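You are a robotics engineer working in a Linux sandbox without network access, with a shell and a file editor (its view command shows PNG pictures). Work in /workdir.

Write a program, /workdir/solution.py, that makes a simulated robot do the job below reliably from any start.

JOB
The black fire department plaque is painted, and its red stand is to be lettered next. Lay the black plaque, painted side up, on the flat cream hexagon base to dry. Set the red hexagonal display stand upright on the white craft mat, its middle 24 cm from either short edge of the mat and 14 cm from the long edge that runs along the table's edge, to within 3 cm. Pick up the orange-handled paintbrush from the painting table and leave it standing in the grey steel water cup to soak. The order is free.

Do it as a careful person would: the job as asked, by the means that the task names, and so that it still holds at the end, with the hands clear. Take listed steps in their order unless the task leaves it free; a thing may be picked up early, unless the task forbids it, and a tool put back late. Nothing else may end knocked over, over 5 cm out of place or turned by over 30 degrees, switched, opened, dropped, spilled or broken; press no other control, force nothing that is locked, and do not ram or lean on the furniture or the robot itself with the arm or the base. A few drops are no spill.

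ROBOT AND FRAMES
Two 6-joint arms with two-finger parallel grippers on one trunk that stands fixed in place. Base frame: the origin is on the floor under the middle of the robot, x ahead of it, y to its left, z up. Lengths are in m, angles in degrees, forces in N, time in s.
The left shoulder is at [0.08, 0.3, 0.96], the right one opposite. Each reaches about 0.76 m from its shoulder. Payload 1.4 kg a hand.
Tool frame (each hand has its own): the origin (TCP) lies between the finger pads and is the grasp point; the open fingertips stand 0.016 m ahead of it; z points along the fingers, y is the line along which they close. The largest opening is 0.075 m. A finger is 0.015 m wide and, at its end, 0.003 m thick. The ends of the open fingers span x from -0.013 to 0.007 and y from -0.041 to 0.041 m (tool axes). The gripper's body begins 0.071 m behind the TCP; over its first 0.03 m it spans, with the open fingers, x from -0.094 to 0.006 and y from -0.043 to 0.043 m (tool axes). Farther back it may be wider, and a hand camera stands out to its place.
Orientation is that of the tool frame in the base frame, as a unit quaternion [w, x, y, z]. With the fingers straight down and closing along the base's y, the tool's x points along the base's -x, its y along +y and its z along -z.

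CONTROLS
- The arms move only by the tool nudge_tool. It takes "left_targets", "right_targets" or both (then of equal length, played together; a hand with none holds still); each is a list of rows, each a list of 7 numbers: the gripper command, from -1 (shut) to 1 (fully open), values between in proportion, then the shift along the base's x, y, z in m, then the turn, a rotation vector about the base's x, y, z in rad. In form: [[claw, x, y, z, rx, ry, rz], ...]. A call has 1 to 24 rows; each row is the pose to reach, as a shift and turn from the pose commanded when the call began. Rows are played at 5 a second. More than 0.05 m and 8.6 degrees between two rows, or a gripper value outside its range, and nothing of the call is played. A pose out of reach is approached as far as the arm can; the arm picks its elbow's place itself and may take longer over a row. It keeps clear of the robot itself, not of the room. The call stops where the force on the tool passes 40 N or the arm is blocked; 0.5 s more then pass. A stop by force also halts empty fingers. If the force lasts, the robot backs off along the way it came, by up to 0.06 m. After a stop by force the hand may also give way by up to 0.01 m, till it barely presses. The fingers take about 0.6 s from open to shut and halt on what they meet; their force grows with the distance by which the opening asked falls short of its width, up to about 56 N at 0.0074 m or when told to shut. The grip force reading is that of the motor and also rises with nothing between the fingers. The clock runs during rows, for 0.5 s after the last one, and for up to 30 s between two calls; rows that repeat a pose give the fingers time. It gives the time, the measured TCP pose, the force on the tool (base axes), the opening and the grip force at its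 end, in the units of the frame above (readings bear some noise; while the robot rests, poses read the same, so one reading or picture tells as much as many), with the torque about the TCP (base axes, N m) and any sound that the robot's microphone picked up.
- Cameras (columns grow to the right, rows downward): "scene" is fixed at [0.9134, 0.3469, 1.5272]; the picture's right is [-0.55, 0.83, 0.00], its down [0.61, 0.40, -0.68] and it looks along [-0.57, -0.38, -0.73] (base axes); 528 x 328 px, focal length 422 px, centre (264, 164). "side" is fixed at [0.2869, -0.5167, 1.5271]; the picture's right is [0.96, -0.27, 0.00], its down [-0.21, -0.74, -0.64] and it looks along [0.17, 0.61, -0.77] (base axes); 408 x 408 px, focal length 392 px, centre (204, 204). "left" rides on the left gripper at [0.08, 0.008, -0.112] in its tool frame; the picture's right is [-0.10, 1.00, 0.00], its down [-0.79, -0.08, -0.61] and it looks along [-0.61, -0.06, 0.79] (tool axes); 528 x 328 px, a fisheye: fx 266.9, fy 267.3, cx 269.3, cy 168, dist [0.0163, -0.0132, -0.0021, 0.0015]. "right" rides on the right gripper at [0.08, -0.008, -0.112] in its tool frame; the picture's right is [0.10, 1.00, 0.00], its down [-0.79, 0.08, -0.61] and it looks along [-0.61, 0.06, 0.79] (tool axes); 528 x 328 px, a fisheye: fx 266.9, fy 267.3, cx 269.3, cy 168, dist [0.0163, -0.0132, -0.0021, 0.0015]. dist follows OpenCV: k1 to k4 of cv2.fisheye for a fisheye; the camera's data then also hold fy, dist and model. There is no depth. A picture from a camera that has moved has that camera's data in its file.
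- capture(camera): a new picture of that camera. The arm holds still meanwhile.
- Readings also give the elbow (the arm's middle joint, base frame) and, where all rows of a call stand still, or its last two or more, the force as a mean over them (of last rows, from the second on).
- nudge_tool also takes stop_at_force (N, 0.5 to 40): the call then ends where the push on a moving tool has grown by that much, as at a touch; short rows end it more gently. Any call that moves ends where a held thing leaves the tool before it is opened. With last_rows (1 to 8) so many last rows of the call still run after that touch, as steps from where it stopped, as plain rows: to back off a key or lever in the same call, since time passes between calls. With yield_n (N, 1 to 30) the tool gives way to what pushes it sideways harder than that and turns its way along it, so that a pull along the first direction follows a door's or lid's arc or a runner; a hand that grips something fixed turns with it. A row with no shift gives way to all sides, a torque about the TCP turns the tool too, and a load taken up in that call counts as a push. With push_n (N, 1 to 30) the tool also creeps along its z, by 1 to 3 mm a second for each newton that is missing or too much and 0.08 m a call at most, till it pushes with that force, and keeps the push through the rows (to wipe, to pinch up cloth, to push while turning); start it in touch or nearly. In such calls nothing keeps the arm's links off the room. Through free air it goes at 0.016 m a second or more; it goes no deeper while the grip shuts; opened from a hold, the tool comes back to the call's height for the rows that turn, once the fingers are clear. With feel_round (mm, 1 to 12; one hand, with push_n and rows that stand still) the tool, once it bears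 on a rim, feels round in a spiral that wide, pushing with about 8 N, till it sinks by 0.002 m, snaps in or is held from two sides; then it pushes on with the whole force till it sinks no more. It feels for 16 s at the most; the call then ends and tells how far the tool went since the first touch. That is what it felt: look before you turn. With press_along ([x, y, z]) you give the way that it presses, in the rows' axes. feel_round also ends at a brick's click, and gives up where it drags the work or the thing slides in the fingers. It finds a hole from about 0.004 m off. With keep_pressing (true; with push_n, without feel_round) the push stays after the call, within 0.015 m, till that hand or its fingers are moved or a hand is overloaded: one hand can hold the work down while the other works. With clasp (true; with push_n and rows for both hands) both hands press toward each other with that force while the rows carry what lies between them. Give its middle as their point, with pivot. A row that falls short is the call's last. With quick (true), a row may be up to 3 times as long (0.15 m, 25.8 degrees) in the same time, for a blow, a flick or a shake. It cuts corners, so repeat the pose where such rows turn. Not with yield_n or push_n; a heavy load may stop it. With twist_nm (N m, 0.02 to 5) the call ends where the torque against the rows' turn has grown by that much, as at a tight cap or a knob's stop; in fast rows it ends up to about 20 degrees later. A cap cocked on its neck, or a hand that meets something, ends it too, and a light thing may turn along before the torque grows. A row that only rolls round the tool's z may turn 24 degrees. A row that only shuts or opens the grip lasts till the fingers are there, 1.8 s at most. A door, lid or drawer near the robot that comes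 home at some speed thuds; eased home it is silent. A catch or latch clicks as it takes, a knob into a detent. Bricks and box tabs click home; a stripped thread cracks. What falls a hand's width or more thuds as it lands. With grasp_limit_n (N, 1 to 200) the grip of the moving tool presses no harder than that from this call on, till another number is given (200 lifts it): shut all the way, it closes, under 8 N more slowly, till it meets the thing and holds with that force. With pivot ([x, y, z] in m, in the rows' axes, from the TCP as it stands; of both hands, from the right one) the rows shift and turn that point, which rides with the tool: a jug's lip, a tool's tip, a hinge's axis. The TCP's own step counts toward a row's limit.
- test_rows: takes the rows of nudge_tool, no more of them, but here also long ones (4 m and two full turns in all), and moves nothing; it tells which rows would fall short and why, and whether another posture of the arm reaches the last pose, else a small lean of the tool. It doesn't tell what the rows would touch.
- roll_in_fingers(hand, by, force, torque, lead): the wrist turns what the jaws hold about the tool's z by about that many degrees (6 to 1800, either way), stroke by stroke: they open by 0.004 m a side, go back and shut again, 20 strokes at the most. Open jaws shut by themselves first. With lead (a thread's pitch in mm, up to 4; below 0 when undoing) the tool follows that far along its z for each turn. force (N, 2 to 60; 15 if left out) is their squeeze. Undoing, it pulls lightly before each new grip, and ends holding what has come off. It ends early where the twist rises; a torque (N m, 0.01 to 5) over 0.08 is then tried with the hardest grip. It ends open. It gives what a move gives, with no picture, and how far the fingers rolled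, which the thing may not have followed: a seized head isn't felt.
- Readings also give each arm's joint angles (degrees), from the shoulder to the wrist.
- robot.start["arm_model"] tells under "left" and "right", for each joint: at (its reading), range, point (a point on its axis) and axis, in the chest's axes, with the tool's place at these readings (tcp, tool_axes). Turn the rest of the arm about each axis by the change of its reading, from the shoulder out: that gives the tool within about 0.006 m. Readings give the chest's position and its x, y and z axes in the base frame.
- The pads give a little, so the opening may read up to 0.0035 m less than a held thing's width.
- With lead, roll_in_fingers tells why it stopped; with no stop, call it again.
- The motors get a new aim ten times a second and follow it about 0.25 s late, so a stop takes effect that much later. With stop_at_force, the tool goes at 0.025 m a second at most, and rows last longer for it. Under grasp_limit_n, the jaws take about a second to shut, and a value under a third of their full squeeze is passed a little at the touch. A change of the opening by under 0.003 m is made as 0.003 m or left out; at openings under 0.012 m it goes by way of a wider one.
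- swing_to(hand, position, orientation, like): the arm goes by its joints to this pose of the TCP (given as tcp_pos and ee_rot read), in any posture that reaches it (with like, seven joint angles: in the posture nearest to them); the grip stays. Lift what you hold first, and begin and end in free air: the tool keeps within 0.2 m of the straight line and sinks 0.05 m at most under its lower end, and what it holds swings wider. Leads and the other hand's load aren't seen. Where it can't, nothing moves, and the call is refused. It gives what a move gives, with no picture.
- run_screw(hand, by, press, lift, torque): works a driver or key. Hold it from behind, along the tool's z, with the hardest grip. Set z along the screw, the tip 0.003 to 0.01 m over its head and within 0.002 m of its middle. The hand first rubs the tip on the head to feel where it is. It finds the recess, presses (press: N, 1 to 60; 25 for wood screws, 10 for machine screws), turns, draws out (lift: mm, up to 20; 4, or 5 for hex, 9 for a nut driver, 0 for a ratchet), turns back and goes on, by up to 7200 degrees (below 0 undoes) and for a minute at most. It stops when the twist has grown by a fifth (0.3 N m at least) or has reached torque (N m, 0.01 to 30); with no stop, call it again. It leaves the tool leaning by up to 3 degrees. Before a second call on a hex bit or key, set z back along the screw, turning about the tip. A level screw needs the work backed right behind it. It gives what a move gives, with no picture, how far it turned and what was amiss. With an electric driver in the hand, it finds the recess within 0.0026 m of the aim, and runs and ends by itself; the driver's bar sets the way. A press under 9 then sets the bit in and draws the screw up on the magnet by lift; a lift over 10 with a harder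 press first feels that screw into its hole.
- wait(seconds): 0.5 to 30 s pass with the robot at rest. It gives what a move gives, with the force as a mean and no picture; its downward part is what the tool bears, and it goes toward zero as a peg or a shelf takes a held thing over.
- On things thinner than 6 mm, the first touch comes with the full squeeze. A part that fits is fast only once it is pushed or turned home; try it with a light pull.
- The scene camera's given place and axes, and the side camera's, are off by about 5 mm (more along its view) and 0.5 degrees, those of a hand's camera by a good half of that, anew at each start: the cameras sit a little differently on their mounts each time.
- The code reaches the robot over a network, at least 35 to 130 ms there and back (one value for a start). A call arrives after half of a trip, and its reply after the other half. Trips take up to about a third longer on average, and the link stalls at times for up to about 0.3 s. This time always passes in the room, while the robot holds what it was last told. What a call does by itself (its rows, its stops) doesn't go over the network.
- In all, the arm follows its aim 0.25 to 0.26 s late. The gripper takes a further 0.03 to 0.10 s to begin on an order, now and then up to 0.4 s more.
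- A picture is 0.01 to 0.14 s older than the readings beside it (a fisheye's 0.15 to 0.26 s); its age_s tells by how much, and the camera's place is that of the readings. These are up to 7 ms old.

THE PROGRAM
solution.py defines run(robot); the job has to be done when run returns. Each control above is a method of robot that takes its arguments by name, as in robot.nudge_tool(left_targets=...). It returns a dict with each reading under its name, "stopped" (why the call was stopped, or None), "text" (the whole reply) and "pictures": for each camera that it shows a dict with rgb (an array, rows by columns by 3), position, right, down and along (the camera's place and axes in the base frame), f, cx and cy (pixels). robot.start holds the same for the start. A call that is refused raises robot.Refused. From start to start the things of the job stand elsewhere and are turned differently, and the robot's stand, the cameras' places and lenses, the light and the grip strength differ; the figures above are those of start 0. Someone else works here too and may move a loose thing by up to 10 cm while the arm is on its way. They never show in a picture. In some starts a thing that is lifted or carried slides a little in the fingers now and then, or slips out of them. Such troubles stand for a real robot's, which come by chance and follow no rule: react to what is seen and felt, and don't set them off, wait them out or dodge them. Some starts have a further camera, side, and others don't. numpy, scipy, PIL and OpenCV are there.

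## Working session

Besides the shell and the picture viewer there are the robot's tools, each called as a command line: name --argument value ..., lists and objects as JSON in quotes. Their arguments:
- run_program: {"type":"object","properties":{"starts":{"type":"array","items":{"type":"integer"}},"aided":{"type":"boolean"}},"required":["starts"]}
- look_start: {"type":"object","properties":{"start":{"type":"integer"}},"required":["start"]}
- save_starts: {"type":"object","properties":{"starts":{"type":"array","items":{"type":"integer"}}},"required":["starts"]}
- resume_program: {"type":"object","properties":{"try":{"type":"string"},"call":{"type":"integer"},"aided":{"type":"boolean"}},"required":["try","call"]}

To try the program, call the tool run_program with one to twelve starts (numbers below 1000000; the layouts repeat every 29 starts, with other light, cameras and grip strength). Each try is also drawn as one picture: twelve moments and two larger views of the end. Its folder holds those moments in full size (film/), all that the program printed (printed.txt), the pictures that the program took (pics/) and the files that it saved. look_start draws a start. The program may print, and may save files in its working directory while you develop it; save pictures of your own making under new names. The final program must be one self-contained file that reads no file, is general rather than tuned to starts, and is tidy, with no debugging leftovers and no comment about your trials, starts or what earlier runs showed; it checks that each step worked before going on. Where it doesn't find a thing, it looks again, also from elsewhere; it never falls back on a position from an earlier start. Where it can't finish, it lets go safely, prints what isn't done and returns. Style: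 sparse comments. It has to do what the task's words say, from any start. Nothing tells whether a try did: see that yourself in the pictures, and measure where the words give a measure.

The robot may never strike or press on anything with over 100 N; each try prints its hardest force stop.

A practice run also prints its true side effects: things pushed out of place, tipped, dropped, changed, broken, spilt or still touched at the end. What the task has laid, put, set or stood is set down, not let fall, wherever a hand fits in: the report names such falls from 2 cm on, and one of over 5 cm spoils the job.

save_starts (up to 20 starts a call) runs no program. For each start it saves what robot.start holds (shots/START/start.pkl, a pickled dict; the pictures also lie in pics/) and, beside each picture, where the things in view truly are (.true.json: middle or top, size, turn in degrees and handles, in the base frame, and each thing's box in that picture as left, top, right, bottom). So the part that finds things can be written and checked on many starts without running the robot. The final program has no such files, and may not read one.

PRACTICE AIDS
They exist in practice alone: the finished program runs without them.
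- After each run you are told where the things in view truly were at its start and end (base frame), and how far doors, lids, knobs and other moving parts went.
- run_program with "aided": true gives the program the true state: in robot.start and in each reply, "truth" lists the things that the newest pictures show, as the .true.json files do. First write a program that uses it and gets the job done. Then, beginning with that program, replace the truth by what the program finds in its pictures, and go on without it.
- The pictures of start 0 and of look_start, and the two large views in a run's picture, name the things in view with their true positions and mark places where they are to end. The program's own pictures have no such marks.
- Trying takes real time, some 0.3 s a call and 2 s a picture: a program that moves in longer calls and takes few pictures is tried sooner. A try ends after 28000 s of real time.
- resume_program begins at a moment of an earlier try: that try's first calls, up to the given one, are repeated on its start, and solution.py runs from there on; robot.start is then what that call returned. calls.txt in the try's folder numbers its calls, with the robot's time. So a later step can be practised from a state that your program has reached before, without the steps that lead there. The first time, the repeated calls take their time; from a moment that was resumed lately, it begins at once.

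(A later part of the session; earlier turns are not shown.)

run_program --starts '[14,15,16,17,18,19]' --aided true

```text
start 14: the program ran to its end; ended at 250 s after 187 calls; force stops 0; side effects: none; picture: runs/012_start14/film.png
truly, at the start (base frame, m): black plaque middle [0.38, 0.063, 0.764], turned -49.0 degrees; bare hexagon base middle [0.523, 0.127, 0.769], turned -45.0 degrees; red display stand middle [0.401, 0.278, 0.799], turned 146.0 degrees; craft mat top [0.375, 0.092, 0.762], turned -45.0 degrees; round brush middle [0.513, 0.005, 0.766], turned 100.0 degrees; steel water cup middle [0.691, -0.19, 0.805], turned -34.0 degrees; monkey bust middle [0.462, 0.379, 0.806], turned -45.0 degrees; crumpled paper towel middle [0.318, 0.326, 0.772], its own corners [[0.335, 0.304, 0.77], [0.342, 0.338, 0.769], [0.3, 0.346, 0.764], [0.295, 0.316, 0.769]], 57% lying open; used paper towel middle [0.364, 0.39, 0.772], its own corners [[0.397, 0.382, 0.767], [0.369, 0.421, 0.773], [0.339, 0.408, 0.763], [0.353, 0.362, 0.766]], 71% lying open; black bottle cap middle [0.427, 0.395, 0.766], turned -45.0 degrees; bottle cap middle [0.551, 0.316, 0.831], turned -129.0 degrees; explorer figure middle [0.519, 0.361, 0.791], turned -45.0 degrees; thinner bottle middle [0.551, 0.316, 0.794], turned -129.0 degrees; tape scrap middle [0.495, -0.202, 0.762], its own corners [[0.483, -0.219, 0.76], [0.516, -0.196, 0.762], [0.507, -0.184, 0.762], [0.474, -0.207, 0.76]], 100% lying open; paint palette middle [0.28, 0.209, 0.767], turned -24.0 degrees; rescue worker figure middle [0.431, 0.454, 0.792], turned -45.0 degrees
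truly, at the end (base frame, m): black plaque middle [0.527, 0.132, 0.778], turned 15.0 degrees; bare hexagon base middle [0.528, 0.129, 0.769], turned -45.0 degrees; red display stand middle [0.377, 0.09, 0.799], turned 117.0 degrees; craft mat top [0.375, 0.092, 0.762], turned -45.0 degrees; round brush middle [0.708, -0.202, 0.836], turned 140.0 degrees; steel water cup middle [0.691, -0.19, 0.805], turned -34.0 degrees; crumpled paper towel middle [0.318, 0.326, 0.772], its own corners [[0.335, 0.304, 0.77], [0.342, 0.338, 0.769], [0.3, 0.346, 0.764], [0.295, 0.316, 0.769]], 57% lying open; paint palette middle [0.28, 0.209, 0.767], turned -24.0 degrees; used paper towel middle [0.364, 0.39, 0.772], its own corners [[0.397, 0.382, 0.767], [0.369, 0.421, 0.773], [0.339, 0.408, 0.763], [0.353, 0.362, 0.766]], 71% lying open; monkey bust middle [0.462, 0.379, 0.806], turned -45.0 degrees; black bottle cap middle [0.427, 0.395, 0.766], turned -45.0 degrees; rescue worker figure middle [0.431, 0.454, 0.792], turned -45.0 degrees; bottle cap middle [0.551, 0.316, 0.831], turned -129.0 degrees; nozzle cap middle [0.58, 0.238, 0.891], turned -100.0 degrees; tape scrap middle [0.495, -0.202, 0.762], its own corners [[0.483, -0.219, 0.76], [0.516, -0.196, 0.762], [0.507, -0.184, 0.762], [0.474, -0.207, 0.76]], 100% lying open; explorer figure middle [0.519, 0.361, 0.791], turned -45.0 degrees
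MOVED brush during brush 102 [ -52.3 -101.8   15.     0.     0. ]
BADSEE [142 193s] spot brush v46/3 0.37 (true 0.00 other 0.37) err [-25.8 -26.1   1.8   0. ]

start 15: the program ran to its end; ended at 218 s after 162 calls; force stops 0; side effects: none; picture: runs/012_start15/film.png
truly, at the start (base frame, m): black plaque middle [0.351, 0.034, 0.764], turned 140.0 degrees; bare hexagon base middle [0.517, 0.161, 0.769], turned 140.0 degrees; red display stand middle [0.43, 0.258, 0.799], turned -36.0 degrees; craft mat top [0.375, 0.092, 0.762], turned -45.0 degrees; round brush middle [0.455, 0.001, 0.766], turned 68.0 degrees; steel water cup middle [0.659, -0.255, 0.805], turned -37.0 degrees; monkey bust middle [0.462, 0.379, 0.806], turned -45.0 degrees; crumpled paper towel middle [0.318, 0.326, 0.772], its own corners [[0.335, 0.304, 0.77], [0.342, 0.338, 0.769], [0.3, 0.346, 0.764], [0.295, 0.316, 0.769]], 57% lying open; used paper towel middle [0.364, 0.39, 0.772], its own corners [[0.397, 0.382, 0.767], [0.369, 0.421, 0.773], [0.339, 0.408, 0.763], [0.353, 0.362, 0.766]], 71% lying open; black bottle cap middle [0.427, 0.395, 0.766], turned -45.0 degrees; bottle cap middle [0.551, 0.316, 0.831], turned -129.0 degrees; explorer figure middle [0.519, 0.361, 0.791], turned -45.0 degrees; thinner bottle middle [0.551, 0.316, 0.794], turned -129.0 degrees; tape scrap middle [0.495, -0.202, 0.762], its own corners [[0.483, -0.219, 0.76], [0.516, -0.196, 0.762], [0.507, -0.184, 0.762], [0.474, -0.207, 0.76]], 100% lying open; paint palette middle [0.28, 0.209, 0.767], turned -24.0 degrees; rescue worker figure middle [0.431, 0.454, 0.792], turned -45.0 degrees
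truly, at the end (base frame, m): black plaque middle [0.515, 0.164, 0.778], turned 134.0 degrees; bare hexagon base middle [0.515, 0.165, 0.769], turned 139.0 degrees; red display stand middle [0.377, 0.089, 0.799], turned -66.0 degrees; craft mat top [0.375, 0.092, 0.762], turned -45.0 degrees; round brush middle [0.65, -0.236, 0.836], turned -48.0 degrees; steel water cup middle [0.659, -0.255, 0.805], turned -37.0 degrees; crumpled paper towel middle [0.318, 0.326, 0.772], its own corners [[0.335, 0.304, 0.77], [0.342, 0.338, 0.769], [0.3, 0.346, 0.764], [0.295, 0.316, 0.769]], 57% lying open; paint palette middle [0.28, 0.209, 0.767], turned -24.0 degrees; used paper towel middle [0.364, 0.39, 0.772], its own corners [[0.397, 0.382, 0.767], [0.369, 0.421, 0.773], [0.339, 0.408, 0.763], [0.353, 0.362, 0.766]], 71% lying open; monkey bust middle [0.462, 0.379, 0.806], turned -45.0 degrees; black bottle cap middle [0.427, 0.395, 0.766], turned -45.0 degrees; rescue worker figure middle [0.431, 0.454, 0.792], turned -45.0 degrees; bottle cap middle [0.551, 0.316, 0.831], turned -129.0 degrees; nozzle cap middle [0.58, 0.238, 0.891], turned -100.0 degrees; tape scrap middle [0.495, -0.202, 0.762], its own corners [[0.483, -0.219, 0.76], [0.516, -0.196, 0.762], [0.507, -0.184, 0.762], [0.474, -0.207, 0.76]], 100% lying open; explorer figure middle [0.519, 0.361, 0.791], turned -45.0 degrees

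start 16: the program ran to its end; ended at 263 s after 196 calls; force stops 0; side effects: none; picture: runs/012_start16/film.png
truly, at the start (base frame, m): black plaque middle [0.313, 0.083, 0.764], turned -7.0 degrees; bare hexagon base middle [0.488, 0.163, 0.769], turned -45.0 degrees; red display stand middle [0.395, 0.293, 0.799], turned -36.0 degrees; craft mat top [0.339, 0.127, 0.762], turned -45.0 degrees; round brush middle [0.478, 0.041, 0.766], turned 100.0 degrees; steel water cup middle [0.563, -0.229, 0.805], turned -126.0 degrees; bottle cap middle [0.516, 0.351, 0.831], turned -129.0 degrees; monkey bust middle [0.427, 0.414, 0.806], turned -45.0 degrees; nozzle cap middle [0.544, 0.274, 0.891], turned -100.0 degrees; thinner bottle middle [0.516, 0.351, 0.794], turned -129.0 degrees; water squeeze bottle middle [0.544, 0.274, 0.819], turned -100.0 degrees; bottle cap middle [0.54, 0.232, 0.824], turned -133.0 degrees; crumpled paper towel middle [0.283, 0.361, 0.772], its own corners [[0.3, 0.34, 0.77], [0.306, 0.373, 0.769], [0.264, 0.382, 0.764], [0.259, 0.352, 0.769]], 57% lying open; explorer figure middle [0.484, 0.396, 0.791], turned -45.0 degrees; black bottle cap middle [0.392, 0.431, 0.766], turned -45.0 degrees; used paper towel middle [0.329, 0.426, 0.772], its own corners [[0.362, 0.417, 0.767], [0.333, 0.456, 0.773], [0.304, 0.443, 0.763], [0.318, 0.397, 0.766]], 71% lying open
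truly, at the end (base frame, m): black plaque middle [0.487, 0.163, 0.778], turned 14.0 degrees; bare hexagon base middle [0.488, 0.163, 0.769], turned -45.0 degrees; red display stand middle [0.342, 0.125, 0.799], turned -55.0 degrees; craft mat top [0.339, 0.127, 0.762], turned -45.0 degrees; round brush middle [0.561, -0.25, 0.836], turned 80.0 degrees; steel water cup middle [0.563, -0.229, 0.805], turned -126.0 degrees; crumpled paper towel middle [0.283, 0.361, 0.772], its own corners [[0.3, 0.34, 0.77], [0.306, 0.373, 0.769], [0.264, 0.382, 0.764], [0.259, 0.352, 0.769]], 57% lying open; paint palette middle [0.244, 0.244, 0.767], turned -24.0 degrees; used paper towel middle [0.329, 0.426, 0.772], its own corners [[0.362, 0.417, 0.767], [0.333, 0.456, 0.773], [0.304, 0.443, 0.763], [0.318, 0.397, 0.766]], 71% lying open; monkey bust middle [0.427, 0.414, 0.806], turned -45.0 degrees; black bottle cap middle [0.392, 0.431, 0.766], turned -45.0 degrees; nozzle cap middle [0.544, 0.274, 0.891], turned -100.0 degrees; bottle cap middle [0.516, 0.351, 0.831], turned -129.0 degrees; rescue worker figure middle [0.396, 0.49, 0.792], turned -45.0 degrees; explorer figure middle [0.484, 0.396, 0.791], turned -45.0 degrees; thinner bottle middle [0.516, 0.351, 0.794], turned -129.0 degrees
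MOVED plaque during plaque 34 [ 49.5 -35.4   1.    0.    0. ]
Trouble: the plaque is not where it was
MOVED brush during brush 114 [-19.8 -75.  -23.    0.    0. ]

start 17: the program ran to its end; ended at 232 s after 178 calls; force stops 0; side effects: none; picture: runs/012_start17/film.png
truly, at the start (base frame, m): black plaque middle [0.387, 0.047, 0.764], turned -139.0 degrees; bare hexagon base middle [0.482, 0.162, 0.769], turned 28.0 degrees; red display stand middle [0.414, 0.274, 0.799], turned -40.0 degrees; craft mat top [0.375, 0.092, 0.762], turned -45.0 degrees; round brush middle [0.472, -0.033, 0.766], turned 38.0 degrees; steel water cup middle [0.595, -0.216, 0.805], turned 108.0 degrees; monkey bust middle [0.462, 0.379, 0.806], turned -45.0 degrees; crumpled paper towel middle [0.318, 0.326, 0.772], its own corners [[0.335, 0.304, 0.77], [0.342, 0.338, 0.769], [0.3, 0.346, 0.764], [0.295, 0.316, 0.769]], 57% lying open; used paper towel middle [0.364, 0.39, 0.772], its own corners [[0.397, 0.382, 0.767], [0.369, 0.421, 0.773], [0.339, 0.408, 0.763], [0.353, 0.362, 0.766]], 71% lying open; black bottle cap middle [0.427, 0.395, 0.766], turned -45.0 degrees; bottle cap middle [0.551, 0.316, 0.831], turned -129.0 degrees; explorer figure middle [0.519, 0.361, 0.791], turned -45.0 degrees; tape scrap middle [0.495, -0.202, 0.762], its own corners [[0.483, -0.219, 0.76], [0.516, -0.196, 0.762], [0.507, -0.184, 0.762], [0.474, -0.207, 0.76]], 100% lying open; thinner bottle middle [0.551, 0.316, 0.794], turned -129.0 degrees; paint palette middle [0.28, 0.209, 0.767], turned -24.0 degrees; nozzle cap middle [0.58, 0.238, 0.891], turned -100.0 degrees
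truly, at the end (base frame, m): black plaque middle [0.479, 0.16, 0.778], turned -155.0 degrees; bare hexagon base middle [0.478, 0.16, 0.769], turned 28.0 degrees; red display stand middle [0.377, 0.09, 0.799], turned -66.0 degrees; craft mat top [0.375, 0.092, 0.762], turned -45.0 degrees; round brush middle [0.601, -0.236, 0.836], turned 105.0 degrees; steel water cup middle [0.595, -0.216, 0.805], turned 108.0 degrees; crumpled paper towel middle [0.318, 0.326, 0.772], its own corners [[0.335, 0.304, 0.77], [0.342, 0.338, 0.769], [0.3, 0.346, 0.764], [0.295, 0.316, 0.769]], 57% lying open; paint palette middle [0.28, 0.209, 0.767], turned -24.0 degrees; used paper towel middle [0.364, 0.39, 0.772], its own corners [[0.397, 0.382, 0.767], [0.369, 0.421, 0.773], [0.339, 0.408, 0.763], [0.353, 0.362, 0.766]], 71% lying open; monkey bust middle [0.462, 0.379, 0.806], turned -45.0 degrees; black bottle cap middle [0.427, 0.395, 0.766], turned -45.0 degrees; rescue worker figure middle [0.431, 0.454, 0.792], turned -45.0 degrees; bottle cap middle [0.551, 0.316, 0.831], turned -129.0 degrees; nozzle cap middle [0.58, 0.238, 0.891], turned -100.0 degrees; explorer figure middle [0.519, 0.361, 0.791], turned -45.0 degrees; tape scrap middle [0.495, -0.202, 0.762], its own corners [[0.483, -0.219, 0.76], [0.516, -0.196, 0.762], [0.507, -0.184, 0.762], [0.474, -0.207, 0.76]], 100% lying open
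MOVED plaque during plaque 36 [49.5 58.   0.   0.   0. ]
Trouble: the plaque is not where it was

start 18: the program ran to its end; ended at 216 s after 166 calls; force stops 0; side effects: none; picture: runs/012_start18/film.png
truly, at the start (base frame, m): black plaque middle [0.395, 0.132, 0.764], turned 152.0 degrees; bare hexagon base middle [0.559, 0.163, 0.769], turned -45.0 degrees; red display stand middle [0.466, 0.293, 0.799], turned -36.0 degrees; craft mat top [0.41, 0.127, 0.762], turned -45.0 degrees; round brush middle [0.491, 0.008, 0.766], turned -110.0 degrees; steel water cup middle [0.671, -0.176, 0.805], turned 66.0 degrees; crumpled paper towel middle [0.354, 0.361, 0.772], its own corners [[0.37, 0.34, 0.77], [0.377, 0.373, 0.769], [0.335, 0.382, 0.764], [0.33, 0.352, 0.769]], 57% lying open; paint palette middle [0.315, 0.244, 0.767], turned -24.0 degrees; used paper towel middle [0.399, 0.426, 0.772], its own corners [[0.432, 0.417, 0.767], [0.404, 0.456, 0.773], [0.374, 0.443, 0.763], [0.389, 0.397, 0.766]], 71% lying open; monkey bust middle [0.498, 0.414, 0.806], turned -45.0 degrees; black bottle cap middle [0.462, 0.431, 0.766], turned -45.0 degrees; bottle cap middle [0.587, 0.351, 0.831], turned -129.0 degrees; explorer figure middle [0.555, 0.396, 0.791], turned -45.0 degrees; thinner bottle middle [0.587, 0.351, 0.794], turned -129.0 degrees; nozzle cap middle [0.615, 0.274, 0.891], turned -100.0 degrees; tape scrap middle [0.53, -0.166, 0.762], its own corners [[0.518, -0.184, 0.76], [0.551, -0.161, 0.762], [0.543, -0.149, 0.762], [0.51, -0.172, 0.76]], 100% lying open
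truly, at the end (base frame, m): black plaque middle [0.559, 0.165, 0.778], turned 135.0 degrees; bare hexagon base middle [0.559, 0.163, 0.769], turned -45.0 degrees; red display stand middle [0.413, 0.125, 0.799], turned -55.0 degrees; craft mat top [0.41, 0.127, 0.762], turned -45.0 degrees; round brush middle [0.658, -0.159, 0.835], turned -57.0 degrees; steel water cup middle [0.671, -0.176, 0.805], turned 66.0 degrees; paint palette middle [0.315, 0.244, 0.767], turned -24.0 degrees; crumpled paper towel middle [0.354, 0.361, 0.772], its own corners [[0.37, 0.34, 0.77], [0.377, 0.373, 0.769], [0.335, 0.382, 0.764], [0.33, 0.352, 0.769]], 57% lying open; used paper towel middle [0.399, 0.426, 0.772], its own corners [[0.432, 0.417, 0.767], [0.404, 0.456, 0.773], [0.374, 0.443, 0.763], [0.389, 0.397, 0.766]], 71% lying open; monkey bust middle [0.498, 0.414, 0.806], turned -45.0 degrees; black bottle cap middle [0.462, 0.431, 0.766], turned -45.0 degrees; rescue worker figure middle [0.467, 0.49, 0.792], turned -45.0 degrees; bottle cap middle [0.587, 0.351, 0.831], turned -129.0 degrees; nozzle cap middle [0.615, 0.274, 0.891], turned -100.0 degrees; explorer figure middle [0.555, 0.396, 0.791], turned -45.0 degrees; tape scrap middle [0.53, -0.166, 0.762], its own corners [[0.518, -0.184, 0.76], [0.551, -0.161, 0.762], [0.543, -0.149, 0.762], [0.51, -0.172, 0.76]], 100% lying open
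SWAY [107 143s] [ -0.4 -16.7 -14.5   2.7   0.3  -0.5]

start 19: the program ran to its end; ended at 199 s after 156 calls; force stops 0; side effects: none; picture: runs/012_start19/film.png
truly, at the start (base frame, m): black plaque middle [0.297, 0.091, 0.764], turned 23.0 degrees; bare hexagon base middle [0.477, 0.165, 0.769], turned 128.0 degrees; red display stand middle [0.37, 0.311, 0.799], turned 48.0 degrees; craft mat top [0.339, 0.127, 0.762], turned -45.0 degrees; round brush middle [0.38, 0.035, 0.766], turned 35.0 degrees; steel water cup middle [0.513, -0.132, 0.805], turned 19.0 degrees; bottle cap middle [0.516, 0.351, 0.831], turned -129.0 degrees; monkey bust middle [0.427, 0.414, 0.806], turned -45.0 degrees; nozzle cap middle [0.544, 0.274, 0.891], turned -100.0 degrees; thinner bottle middle [0.516, 0.351, 0.794], turned -129.0 degrees; water squeeze bottle middle [0.544, 0.274, 0.819], turned -100.0 degrees; explorer figure middle [0.484, 0.396, 0.791], turned -45.0 degrees; crumpled paper towel middle [0.283, 0.361, 0.772], its own corners [[0.3, 0.34, 0.77], [0.306, 0.373, 0.769], [0.264, 0.382, 0.764], [0.259, 0.352, 0.769]], 57% lying open; bottle cap middle [0.54, 0.232, 0.824], turned -133.0 degrees; black bottle cap middle [0.392, 0.431, 0.766], turned -45.0 degrees; used paper towel middle [0.329, 0.426, 0.772], its own corners [[0.362, 0.417, 0.767], [0.333, 0.456, 0.773], [0.304, 0.443, 0.763], [0.318, 0.397, 0.766]], 71% lying open
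truly, at the end (base frame, m): black plaque middle [0.475, 0.167, 0.778], turned 26.0 degrees; bare hexagon base middle [0.478, 0.165, 0.769], turned 128.0 degrees; red display stand middle [0.336, 0.127, 0.799], turned 13.0 degrees; craft mat top [0.339, 0.127, 0.762], turned -45.0 degrees; round brush middle [0.511, -0.152, 0.836], turned 76.0 degrees; steel water cup middle [0.513, -0.132, 0.805], turned 19.0 degrees; crumpled paper towel middle [0.283, 0.361, 0.772], its own corners [[0.3, 0.34, 0.77], [0.306, 0.373, 0.769], [0.264, 0.382, 0.764], [0.259, 0.352, 0.769]], 57% lying open; paint palette middle [0.244, 0.244, 0.767], turned -24.0 degrees; used paper towel middle [0.329, 0.426, 0.772], its own corners [[0.362, 0.417, 0.767], [0.333, 0.456, 0.773], [0.304, 0.443, 0.763], [0.318, 0.397, 0.766]], 71% lying open; monkey bust middle [0.427, 0.414, 0.806], turned -45.0 degrees; black bottle cap middle [0.392, 0.431, 0.766], turned -45.0 degrees; nozzle cap middle [0.544, 0.274, 0.891], turned -100.0 degrees; bottle cap middle [0.516, 0.351, 0.831], turned -129.0 degrees; rescue worker figure middle [0.396, 0.49, 0.792], turned -45.0 degrees; explorer figure middle [0.484, 0.396, 0.791], turned -45.0 degrees; thinner bottle middle [0.516, 0.351, 0.794], turned -129.0 degrees
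```

```bash
cd /workdir && ls && ls runs | tail -20 && wc -l src/*.py && cat build.sh && python tools/summ.py 012
```

```text
build.sh
log.txt
old
pics
runs
shots
solution.py
src
start0
tmp
tools
007_start2
007_start3
008_start3
008_start4
008_start5
009_start6
009_start8
010_start10
010_start11
010_start12
010_start13
010_start7
010_start9
011_start12
012_start14
012_start15
012_start16
012_start17
012_start18
012_start19
    5 src/aided.py
  361 src/arm.py
  125 src/cam.py
  132 src/dbg.py
   41 src/explore1.py
   60 src/explore2.py
  387 src/job.py
  188 src/kin.py
   86 src/mat.py
  113 src/plan.py
  233 src/see.py
 1731 total
#!/bin/bash
cd /workdir
if [ "$1" = final ]; then cat src/{kin,cam,mat,arm,see,plan,job}.py | grep -v 'DBG(' > solution.py; else cat src/{kin,cam,mat,arm,see,plan,job,dbg}.py > solution.py; fi
python -c "import solution" && wc -l solution.py
012_start14 pla 0.42/0.35/2 bas 0.23/0.15/3 sta 0.30/0.15/2 cup 0.25/0.25/4 bru 0.37/0.37/37 | | z 0 0 1 0 -2 -6 -2 0
      MOVED brush during brush 102 [ -52.3 -101.8   15.     0.     0. ]
      BADSEE [142 193s] spot brush v46/3 0.37 (true 0.00 other 0.37) err [-25.8 -26.1   1.8   0. ]  
012_start15 pla 0.40/0.24/2 bas 0.24/0.22/3 sta 0.32/0.14/4 cup 0.26/0.25/3 bru 0.46/0.37/5 | | z 2 -1 0 -19 -1 0
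      [94 131s] INHAND brush v37 0.24 seen-true [  7.3  -2.5 -17.9] exp-true [-0.4 -2.2 -0.2] tilt true 79.0 seen 77.4 exp 78.6
012_start16 pla 0.39/0.32/4 bas 0.23/0.16/3 sta 0.32/0.13/3 cup 0.51/0.25/4 bru 0.38/0.35/7 | | z 0 -1 -0 2 1 -1 -0 0
      MOVED plaque during plaque 34 [ 49.5 -35.4   1.    0.    0. ]
      Trouble: the plaque is not where it was
      MOVED brush during brush 114 [-19.8 -75.  -23.    0.    0. ]
012_start17 pla 0.27/0.36/78 bas 0.33/0.14/1 sta 0.34/0.14/2 cup 0.34/0.24/4 bru 0.45/0.33/4 | | z 0 -0 1 -9 -0 0
      MOVED plaque during plaque 36 [49.5 58.   0.   0.   0. ]
      [36 50s] spot plaque v17/1 0.27 (true 0.18 other 0.27) err [ 75.1 -20.5  -0.   49. ] UNSEEN 
      Trouble: the plaque is not where it was
012_start18 pla 0.45/0.31/3 bas 0.28/0.15/3 sta 0.33/0.13/3 cup 0.42/0.29/7 bru 0.42/0.41/6 | | z 1 0 0 -7 -1 -0
      [95 130s] INHAND brush v37 0.28 seen-true [-0.1 -6.6 -5. ] exp-true [ 1.6 -2.1  5. ] tilt true 98.0 seen 98.1 exp 98.5
      SWAY [107 143s] [ -0.4 -16.7 -14.5   2.7   0.3  -0.5]
012_start19 pla 0.46/0.36/3 bas 0.34/0.14/2 sta 0.38/0.12/2 cup 0.35/0.28/2 bru 0.44/0.37/7 | stl1.44 | z -1 0 -0 -2 -1 -0
```

```bash
cd /workdir && cat src/job.py
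```

```text
# ---------------------------------------------------------------- the job

TASKS = {"plaque": "laying the plaque on the base", "brush": "standing the brush in the cup",
         "stand": "setting the stand on its place"}
GRIP_FORCE = {"plaque": 25, "stand": 18, "brush": 25}
HELD_WIDTH = {"plaque": (0.055, 0.065), "stand": (0.022, 0.036), "brush": (0.0015, 0.011)}
BULK = {"plaque": (0.045, PLAQUE[2]), "base": (BASE_RADIUS, BASE_HEIGHT),
        "stand": (STAND_RADIUS, STAND_HEIGHT), "cup": (CUP_RADIUS, CUP_RIM)}
SEEN_IN_HAND, TOO_COSTLY = 0.2, 6

# First looks of each hand: target, turn aside, and whether the fingers are to show against the mat.
SURVEY = {"left": [(0, 0, 0, False), (0, 0, 0.2, True), (0.07, 0.06, 0.6, False), (-0.03, 0.08, -0.2, False)],
          "right": [(0.1, 0, 0, False), (0.04, 0, 0.2, True), (0.25, -0.04, 0, False), (0.34, -0.05, 1, False)]}
LOOKOUTS = [(0.02, -0.03), (0.2, -0.06), (0.38, -0.07), (0.08, 0.08), (-0.12, 0.06)]


class Watch:
    """Both arms, the fixed cameras, and what they have seen of the things."""

    def __init__(self, robot):
        self.robot, self.at, self.cameras = robot, {}, {}
        self.arms = [Arm(robot, side) for side in ("left", "right")]

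    def other(self, arm):
        return self.arms[arm is self.arms[0]]

    def soaking(self):
        return "brush" in self.at and self.at["brush"][2, 0] < -0.5

    def posts(self, *but):
        """The things on the table as upright cylinders (x, y, radius, height)."""
        but += tuple(arm.held for arm in self.arms)
        at = {name: T for name, T in self.at.items() if name not in but}
        posts = [[*at[name][:2, 3], radius, at[name][2, 3] + height] for name, (radius, height) in BULK.items() if name in at]
        if "brush" in at and self.soaking():
            posts.append([*self.at["cup"][:2, 3], 0.09, 0.16])
        elif "brush" in at:
            posts += [[x, y, 0.01, 0.009] for x, y, _ in on_brush(at["brush"], np.linspace(-0.08, 0.08, 6))]
        return posts

    def in_the_way(self, arm):
        other = self.other(arm)
        return self.posts() + ([] if other.parked else other.as_posts(other.tool))

    def park(self, arm):
        if not arm.parked:
            arm.travel(arm.rest, self.in_the_way(arm))

    def place_mat(self):
        names = [camera for camera in ("scene", "side") if camera in self.robot.start["pictures"]]
        views = {camera: View(self.robot.capture(camera=camera)["pictures"][camera]) for camera in names}
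        for z in TABLE_HEIGHTS:
            fits = {camera: find_mat(view, z) for camera, view in views.items()}
            mats = np.array([mat for mat, _, matched in fits.values() if matched > MAT_MATCHED])
            if len(mats):
                mat = nudged(mats[0], step_between(mats[0], mats).mean(0))
                for arm in self.arms:
                    arm.mat = mat
                for camera, (_, T, matched) in fits.items():
                    self.cameras[camera] = (T, matched) if matched > MAT_MATCHED else (inv(mat) @ views[camera].told, 0)
                return True
        return False

    def fixed_views(self):
        views = []
        for camera, (T, matched) in self.cameras.items():
            view = View(self.robot.capture(camera=camera)["pictures"][camera])
            view.T = T
            for arm in self.arms:
                view.hide(arm.body())
            fit = fit_camera(view, T, inv(self.arms[0].mat) @ view.told, belief_of(0.03, 1 * DEG), [5, 4, 3, 2, 2])
            view.T, matched = self.cameras[camera] = max((T, matched), fit[:2], key=lambda f: f[1])
            DBG('fixed', camera, view, matched)
            if matched > MAT_MATCHED:
                views.append(view)
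        return views

    def look(self, arm):
        view = arm.look()
        view.hide(self.other(arm).body())
        DBG('masked', view)
        return view

    def survey(self):
        """Find the mat, calibrate both arms on it and get a first idea of where the things are."""
        for _ in range(3):
            for arm, outward in zip(self.arms, (0.04, -0.04)):
                arm.slide(shifted(arm.tool, [0, outward, 0.06]), 0.02)
            if self.place_mat():
                break
        else:
            raise Trouble("the mat is not to be seen")
        views = []
        for arm in self.arms:
            for x, y, aside, fingers in SURVEY[arm.side]:
                cost, T = arm.viewpoint(np.array([x, y, 0]), [], aside, *((0.27, [-2]) if fingers else ()))
                if cost < TOO_COSTLY:
                    arm.travel(T, [LOW_THINGS])
                    views.append(self.look(arm))
            arm.travel(arm.rest, [LOW_THINGS])
        views += self.fixed_views()
        for name in KINDS:
            self.spot(name, views)

    def spot(self, name, views, reach=None):
        """Note where these views show the thing, if need be within reach of its last place; False if nowhere."""
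        kind, last = KINDS[name], self.at.get(name)
        fits = search(name, views, around(last, reach) if reach else WORKTOP)
        if last is not None and last[2, 2] > 0.99:
            fits.append(follow_up(name, views, last, STAGES[2:]))
        if name == "plaque" and "base" in self.at and not reach:
            fits += search(name, views, around(self.at["base"], 0.03), BASE_HEIGHT)
        if name == "brush" and "cup" in self.at and not reach:
            fits.append(search_cup(views, self.at["cup"]))
        poses, scores = (np.array(a) for a in zip(*fits))
        bonus = 0 if last is None else kind.trust * np.exp(-(length(poses[:, :2, 3] - last[:2, 3]) / 0.01) ** 2)
        best = np.argmax(scores + bonus)
        seen = (scores + bonus / 2)[best] > kind.sure
        DBG('spot', name, fits, poses[best], scores[best], len(views), seen)
        if seen:
            self.at[name] = oriented(name, views, poses[best], last) if poses[best, 2, 2] > 0.99 else poses[best]
        return seen

    def over_base(self, T, within):
        return "base" in self.at and length(T[:2, 3] - self.at["base"][:2, 3]) < within

    def inspect(self, target, aside):
        """Views of a point from the free hand that gets there best and from the fixed cameras."""
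        options = [(*arm.viewpoint(target, self.posts(), aside), arm) for arm in self.arms]
        cost, T, arm = min(options, key=lambda option: option[0] + 0.3 * option[2].parked)
        if cost > TOO_COSTLY:
            return self.fixed_views()
        self.park(self.other(arm))
        arm.gap = OPEN
        arm.travel(T, self.posts())
        return [self.look(arm)] + self.fixed_views()

    def find(self, name):
        """Look from more and more places until the thing is seen from close by."""
        lookouts = [np.array([x, y, 0]) for x, y in LOOKOUTS]
        if name in self.at:
            lookouts = [self.at[name][:3, 3]] * 2 + lookouts
        for aside in np.resize([0, 0.7, -0.7], 9):
            target = lookouts.pop(0)
            lookouts.append(target)
            if self.spot(name, self.inspect(target, aside)):
                if length(self.at[name][:2, 3] - target[:2]) < 0.04:
                    return
                lookouts.insert(0, self.at[name][:3, 3])
        raise Trouble(f"the {name} is not to be seen")

    def unmoved(self, name, views, within):
        last = self.at[name]
        return self.spot(name, views, 0.13) and apart(last, self.at[name]) < within


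class Job(Watch):
    """The three steps, each one checked by eye and tried again if it did not work."""

    def is_done(self, name):
        T = self.at[name]
        if name == "plaque":
            return T[2, 3] > BASE_HEIGHT / 2 and self.over_base(T, 0.018)
        return self.soaking() if name == "brush" else length(T[:2, 3] - STAND_GOAL) < 0.026

    def plan(self, name, goals, relay=False):
        support = "base" if self.at[name][2, 3] > BASE_HEIGHT / 2 else None
        return plan_carry(self.arms, name, self.at[name], self.posts(name, support), goals, relay)

    def pick(self, name, carry):
        """Close in on the thing, looking again at each stage, then grip and lift it."""
        cost, arm, hold, _ = carry
        DBG('plan', name, *carry)
        if cost > TOO_COSTLY:
            raise Trouble(f"the {name} is out of reach")
        self.park(self.other(arm))
        arm.gap = APPROACH_GAP[name]
        arm.travel(hover(self.at[name] @ hold, 0.06), self.posts())
        self.check_unmoved(arm, name, 0.015)
        arm.slide(hover(self.at[name] @ hold, 0.028))
        self.check_unmoved(arm, name, 0.01)
        grasp = self.at[name] @ hold
        if name == "stand":
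            for height in (0.02, 0.008, 0):
                arm.slide(shifted(grasp, UP * height))
        elif arm.touch_down(grasp, 0.003, 0.009 if grasp[2, 3] < 0.022 else 0) > 0.006:
            raise Trouble(f"something is in the way beside the {name}")
        DBG('at', arm, grasp)
        self.check_unmoved(arm, name, 0.012)
        arm.set_jaws(0, GRIP_FORCE[name])
        arm.held, arm.hold = name, inv(self.at[name]) @ arm.tool
        self.check_hold(arm)
        arm.slide(shifted(grasp, UP * 0.025), 0.008)
        self.check_hold(arm)

    def check_unmoved(self, arm, name, within):
        if not self.unmoved(name, [self.look(arm)], within):
            raise Trouble(f"the {name} is not where it was")

    def check_hold(self, arm):
        DBG('say', 'opening', arm.opening)
        if not HELD_WIDTH[arm.held][0] < arm.opening < HELD_WIDTH[arm.held][1]:
            raise Trouble(f"the {arm.held} is not right in the fingers")

    def bring_over(self, arm, goals):
        """Carry the held thing to just above the handiest of the goals, and give that one."""
        cost, _, _, placing = plan_placing(arm, arm.held, arm.hold, arm.tool, goals)
        DBG('plan', arm.held, cost, arm, arm.hold, placing)
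        if cost > TOO_COSTLY:
            raise Trouble(f"the {arm.held} cannot be put down as it is held")
        flat = placing[2, 2] > 0.99
        arm.travel(shifted(placing @ arm.hold, UP * goals.rise), self.in_the_way(arm), flat, 0.018)
        self.check_hold(arm)
        if flat and arm.held != "brush":
            T, score = follow_up(arm.held, [self.look(arm)], arm.tool @ inv(arm.hold))
            DBG('inhand', arm, arm.held, arm.hold, T, score)
            if score > SEEN_IN_HAND:
                arm.hold = inv(T) @ arm.tool
        return placing

    def watch(self, arm, target, goal):
        """Bring the idle hand to where it sees the target while the other one works at the goal."""
        watcher = self.other(arm)
        posts = self.posts() + arm.as_posts(arm.tool) + arm.as_posts(goal)
        cost, T = watcher.viewpoint(target, posts)
        DBG('say', 'watch', watcher.side, '%.2f' % cost)
        if cost < TOO_COSTLY:
            watcher.travel(T, posts)

    def second_opinion(self, arm):
        return [self.look(self.other(arm))] + self.fixed_views()

    def let_go(self, arm, z=0.0):
        """Open the fingers and take the hand away from the thing, which is at rest."""
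        name, T = arm.held, arm.tool @ inv(arm.hold)
        arm.set_jaws(min(OPEN, arm.opening + 0.008))
        arm.set_jaws(APPROACH_GAP[name])
        arm.held = None
        if T[2, 0] < -0.5:
            self.at[name] = T
            arm.slide(shifted(arm.tool, -0.05 * arm.tool[:3, 2] + 0.01 * UP), 0.01)
            arm.rise(0.07)
        else:
            self.at[name] = flat_pose(place_of(T), z)
            arm.rise(0.02, 0.008)
            arm.slide(hover(arm.tool, 0.045))

    def put_down(self, arm, placing):
        """Lower the held thing until it bears on its support, and let it go."""
        height = arm.touch_down(placing @ arm.hold, 0.008)
        DBG('at', arm, placing @ arm.hold)
        if not -0.008 < height < 0.02:
            raise Trouble(f"the {arm.held} did not come to rest where it should")
        self.check_hold(arm)
        self.let_go(arm, placing[2, 3])

    def lay_plaque(self):
        def goals():
            return level_goals(*self.at["base"][:2, 3], BASE_HEIGHT, self.posts("plaque", "base"))

        self.find("base")
        carry = self.plan("plaque", goals())
        self.pick("plaque", carry)
        arm = carry.arm
        for looks in range(3):
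            placing = self.bring_over(arm, goals())
            self.watch(arm, placing[:3, 3], placing @ arm.hold)
            seen = self.spot("base", self.second_opinion(arm), 0.13)
            self.park(self.other(arm))
            if not seen and looks:
                raise Trouble("the base is not where it was")
            if self.over_base(placing, 0.012):
                placing = pose(placing[:3, :3], self.at["base"][:3, 3] + UP * BASE_HEIGHT)
                return self.put_down(arm, placing)
        raise Trouble("the base keeps moving")

    def set_stand(self):
        goals = stand_goals(self.posts("stand"))
        carry = self.plan("stand", goals)
        self.pick("stand", carry)
        self.put_down(carry.arm, self.bring_over(carry.arm, goals))

    def soak_brush(self):
        def goals():
            return cup_goals(self.at["cup"], self.posts("brush"))

        self.find("cup")
        carry = self.plan("brush", goals())
        if carry.cost > 1.2:
            stops = relay_goals(self.arms, goals())
            relay = self.plan("brush", stops, True)
            if relay.cost < carry.cost + 0.5:
                self.pick("brush", relay)
                self.put_down(relay.arm, self.bring_over(relay.arm, stops))
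                carry = self.plan("brush", goals())
        self.pick("brush", carry)
        arm = carry.arm
        for _ in range(4):
            placing, cup = self.bring_over(arm, goals()), self.at["cup"]
            self.watch(arm, cup[:3, 3] + 0.09 * UP, placing @ arm.hold)
            if self.dip(arm, placing, cup):
                return self.let_go(arm)
            self.park(self.other(arm))
        raise Trouble("the brush does not get into the cup")

    def dip(self, arm, placing, cup):
        """Lower the brush to the cup's floor; False, with the brush above the cup, if it would miss."""
        views, above = self.second_opinion(arm), arm.tool
        T, score = search_hand(views, above, arm.hold)
        DBG('inhand', arm, "brush", arm.hold, T, score)
        if score > SEEN_IN_HAND:
            arm.hold = inv(T) @ above
        self.spot("cup", views, 0.13)
        placing = shifted(placing, self.at["cup"][:3, 3] - cup[:3, 3])
        goal, cup = placing @ arm.hold, self.at["cup"]
        if apart(shifted(goal, UP * (above - goal)[2, 3]), above) > 0.025:
            return False
        arm.settle(shifted(goal, UP * 0.11), 0.003)
        arm.slide(shifted(goal, UP * 0.05))
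        height = arm.touch_down(goal, 0.008, 0.015)
        DBG('at', arm, goal)
        self.check_hold(arm)
        self.spot("cup", self.second_opinion(arm), 0.13)
        if height < 0.03 and apart(cup, self.at["cup"]) < 0.02:
            return True
        arm.slide(above)
        return False

    def recover(self):
        """Put back whatever is held, and get both hands clear of the table."""
        for arm in self.arms:
            if arm.held:
                arm.set_jaws(0)
                if arm.opening > 0.0015:
                    self.put_back(arm)
                arm.held = None
            if arm.tool[2, 3] < 0.1:
                arm.rise(0.05, 0.012)

    def put_back(self, arm):
        origin = self.at[arm.held]
        goal = origin @ arm.hold
        if apart(arm.tool, goal) > 0.01:
            if length(arm.tool[:2, 3] - goal[:2, 3]) > 0.01:
                arm.rise(0.12 if arm.held == "brush" and 0.06 < arm.tool[2, 3] < 0.2 else 0.02)
                self.park(self.other(arm))
                arm.travel(shifted(goal, UP * 0.028), self.posts(), arm.held != "brush", 0.018)
            arm.touch_down(goal, 0.008)
        self.let_go(arm, origin[2, 3])

    def see_to(self, name, step):
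        """Work on one thing until it is seen in its place; gives the number of tries, or None."""
        for tries in range(6):
            try:
                self.find(name)
                if self.is_done(name):
                    return tries
                if tries < 5:
                    step()
            except Trouble as trouble:
                print(f"Trouble: {trouble}")
                self.recover()
        return None

    def work(self):
        self.survey()
        steps = {"plaque": self.lay_plaque, "brush": self.soak_brush, "stand": self.set_stand}
        for _ in range(3):
            results = {name: self.see_to(name, step) for name, step in steps.items()}
            if not any(results.values()):
                break
        for arm in self.arms:
            self.park(arm)
        return [name for name, tries in results.items() if tries is None]


def run(robot):
    robot = Spy(robot)  # DBG(
    job = Job(robot)
    DBG('job', job)
    try:
        for name in job.work():
            print("NOT DONE", TASKS[name])
    finally:
        DBG('end')
```

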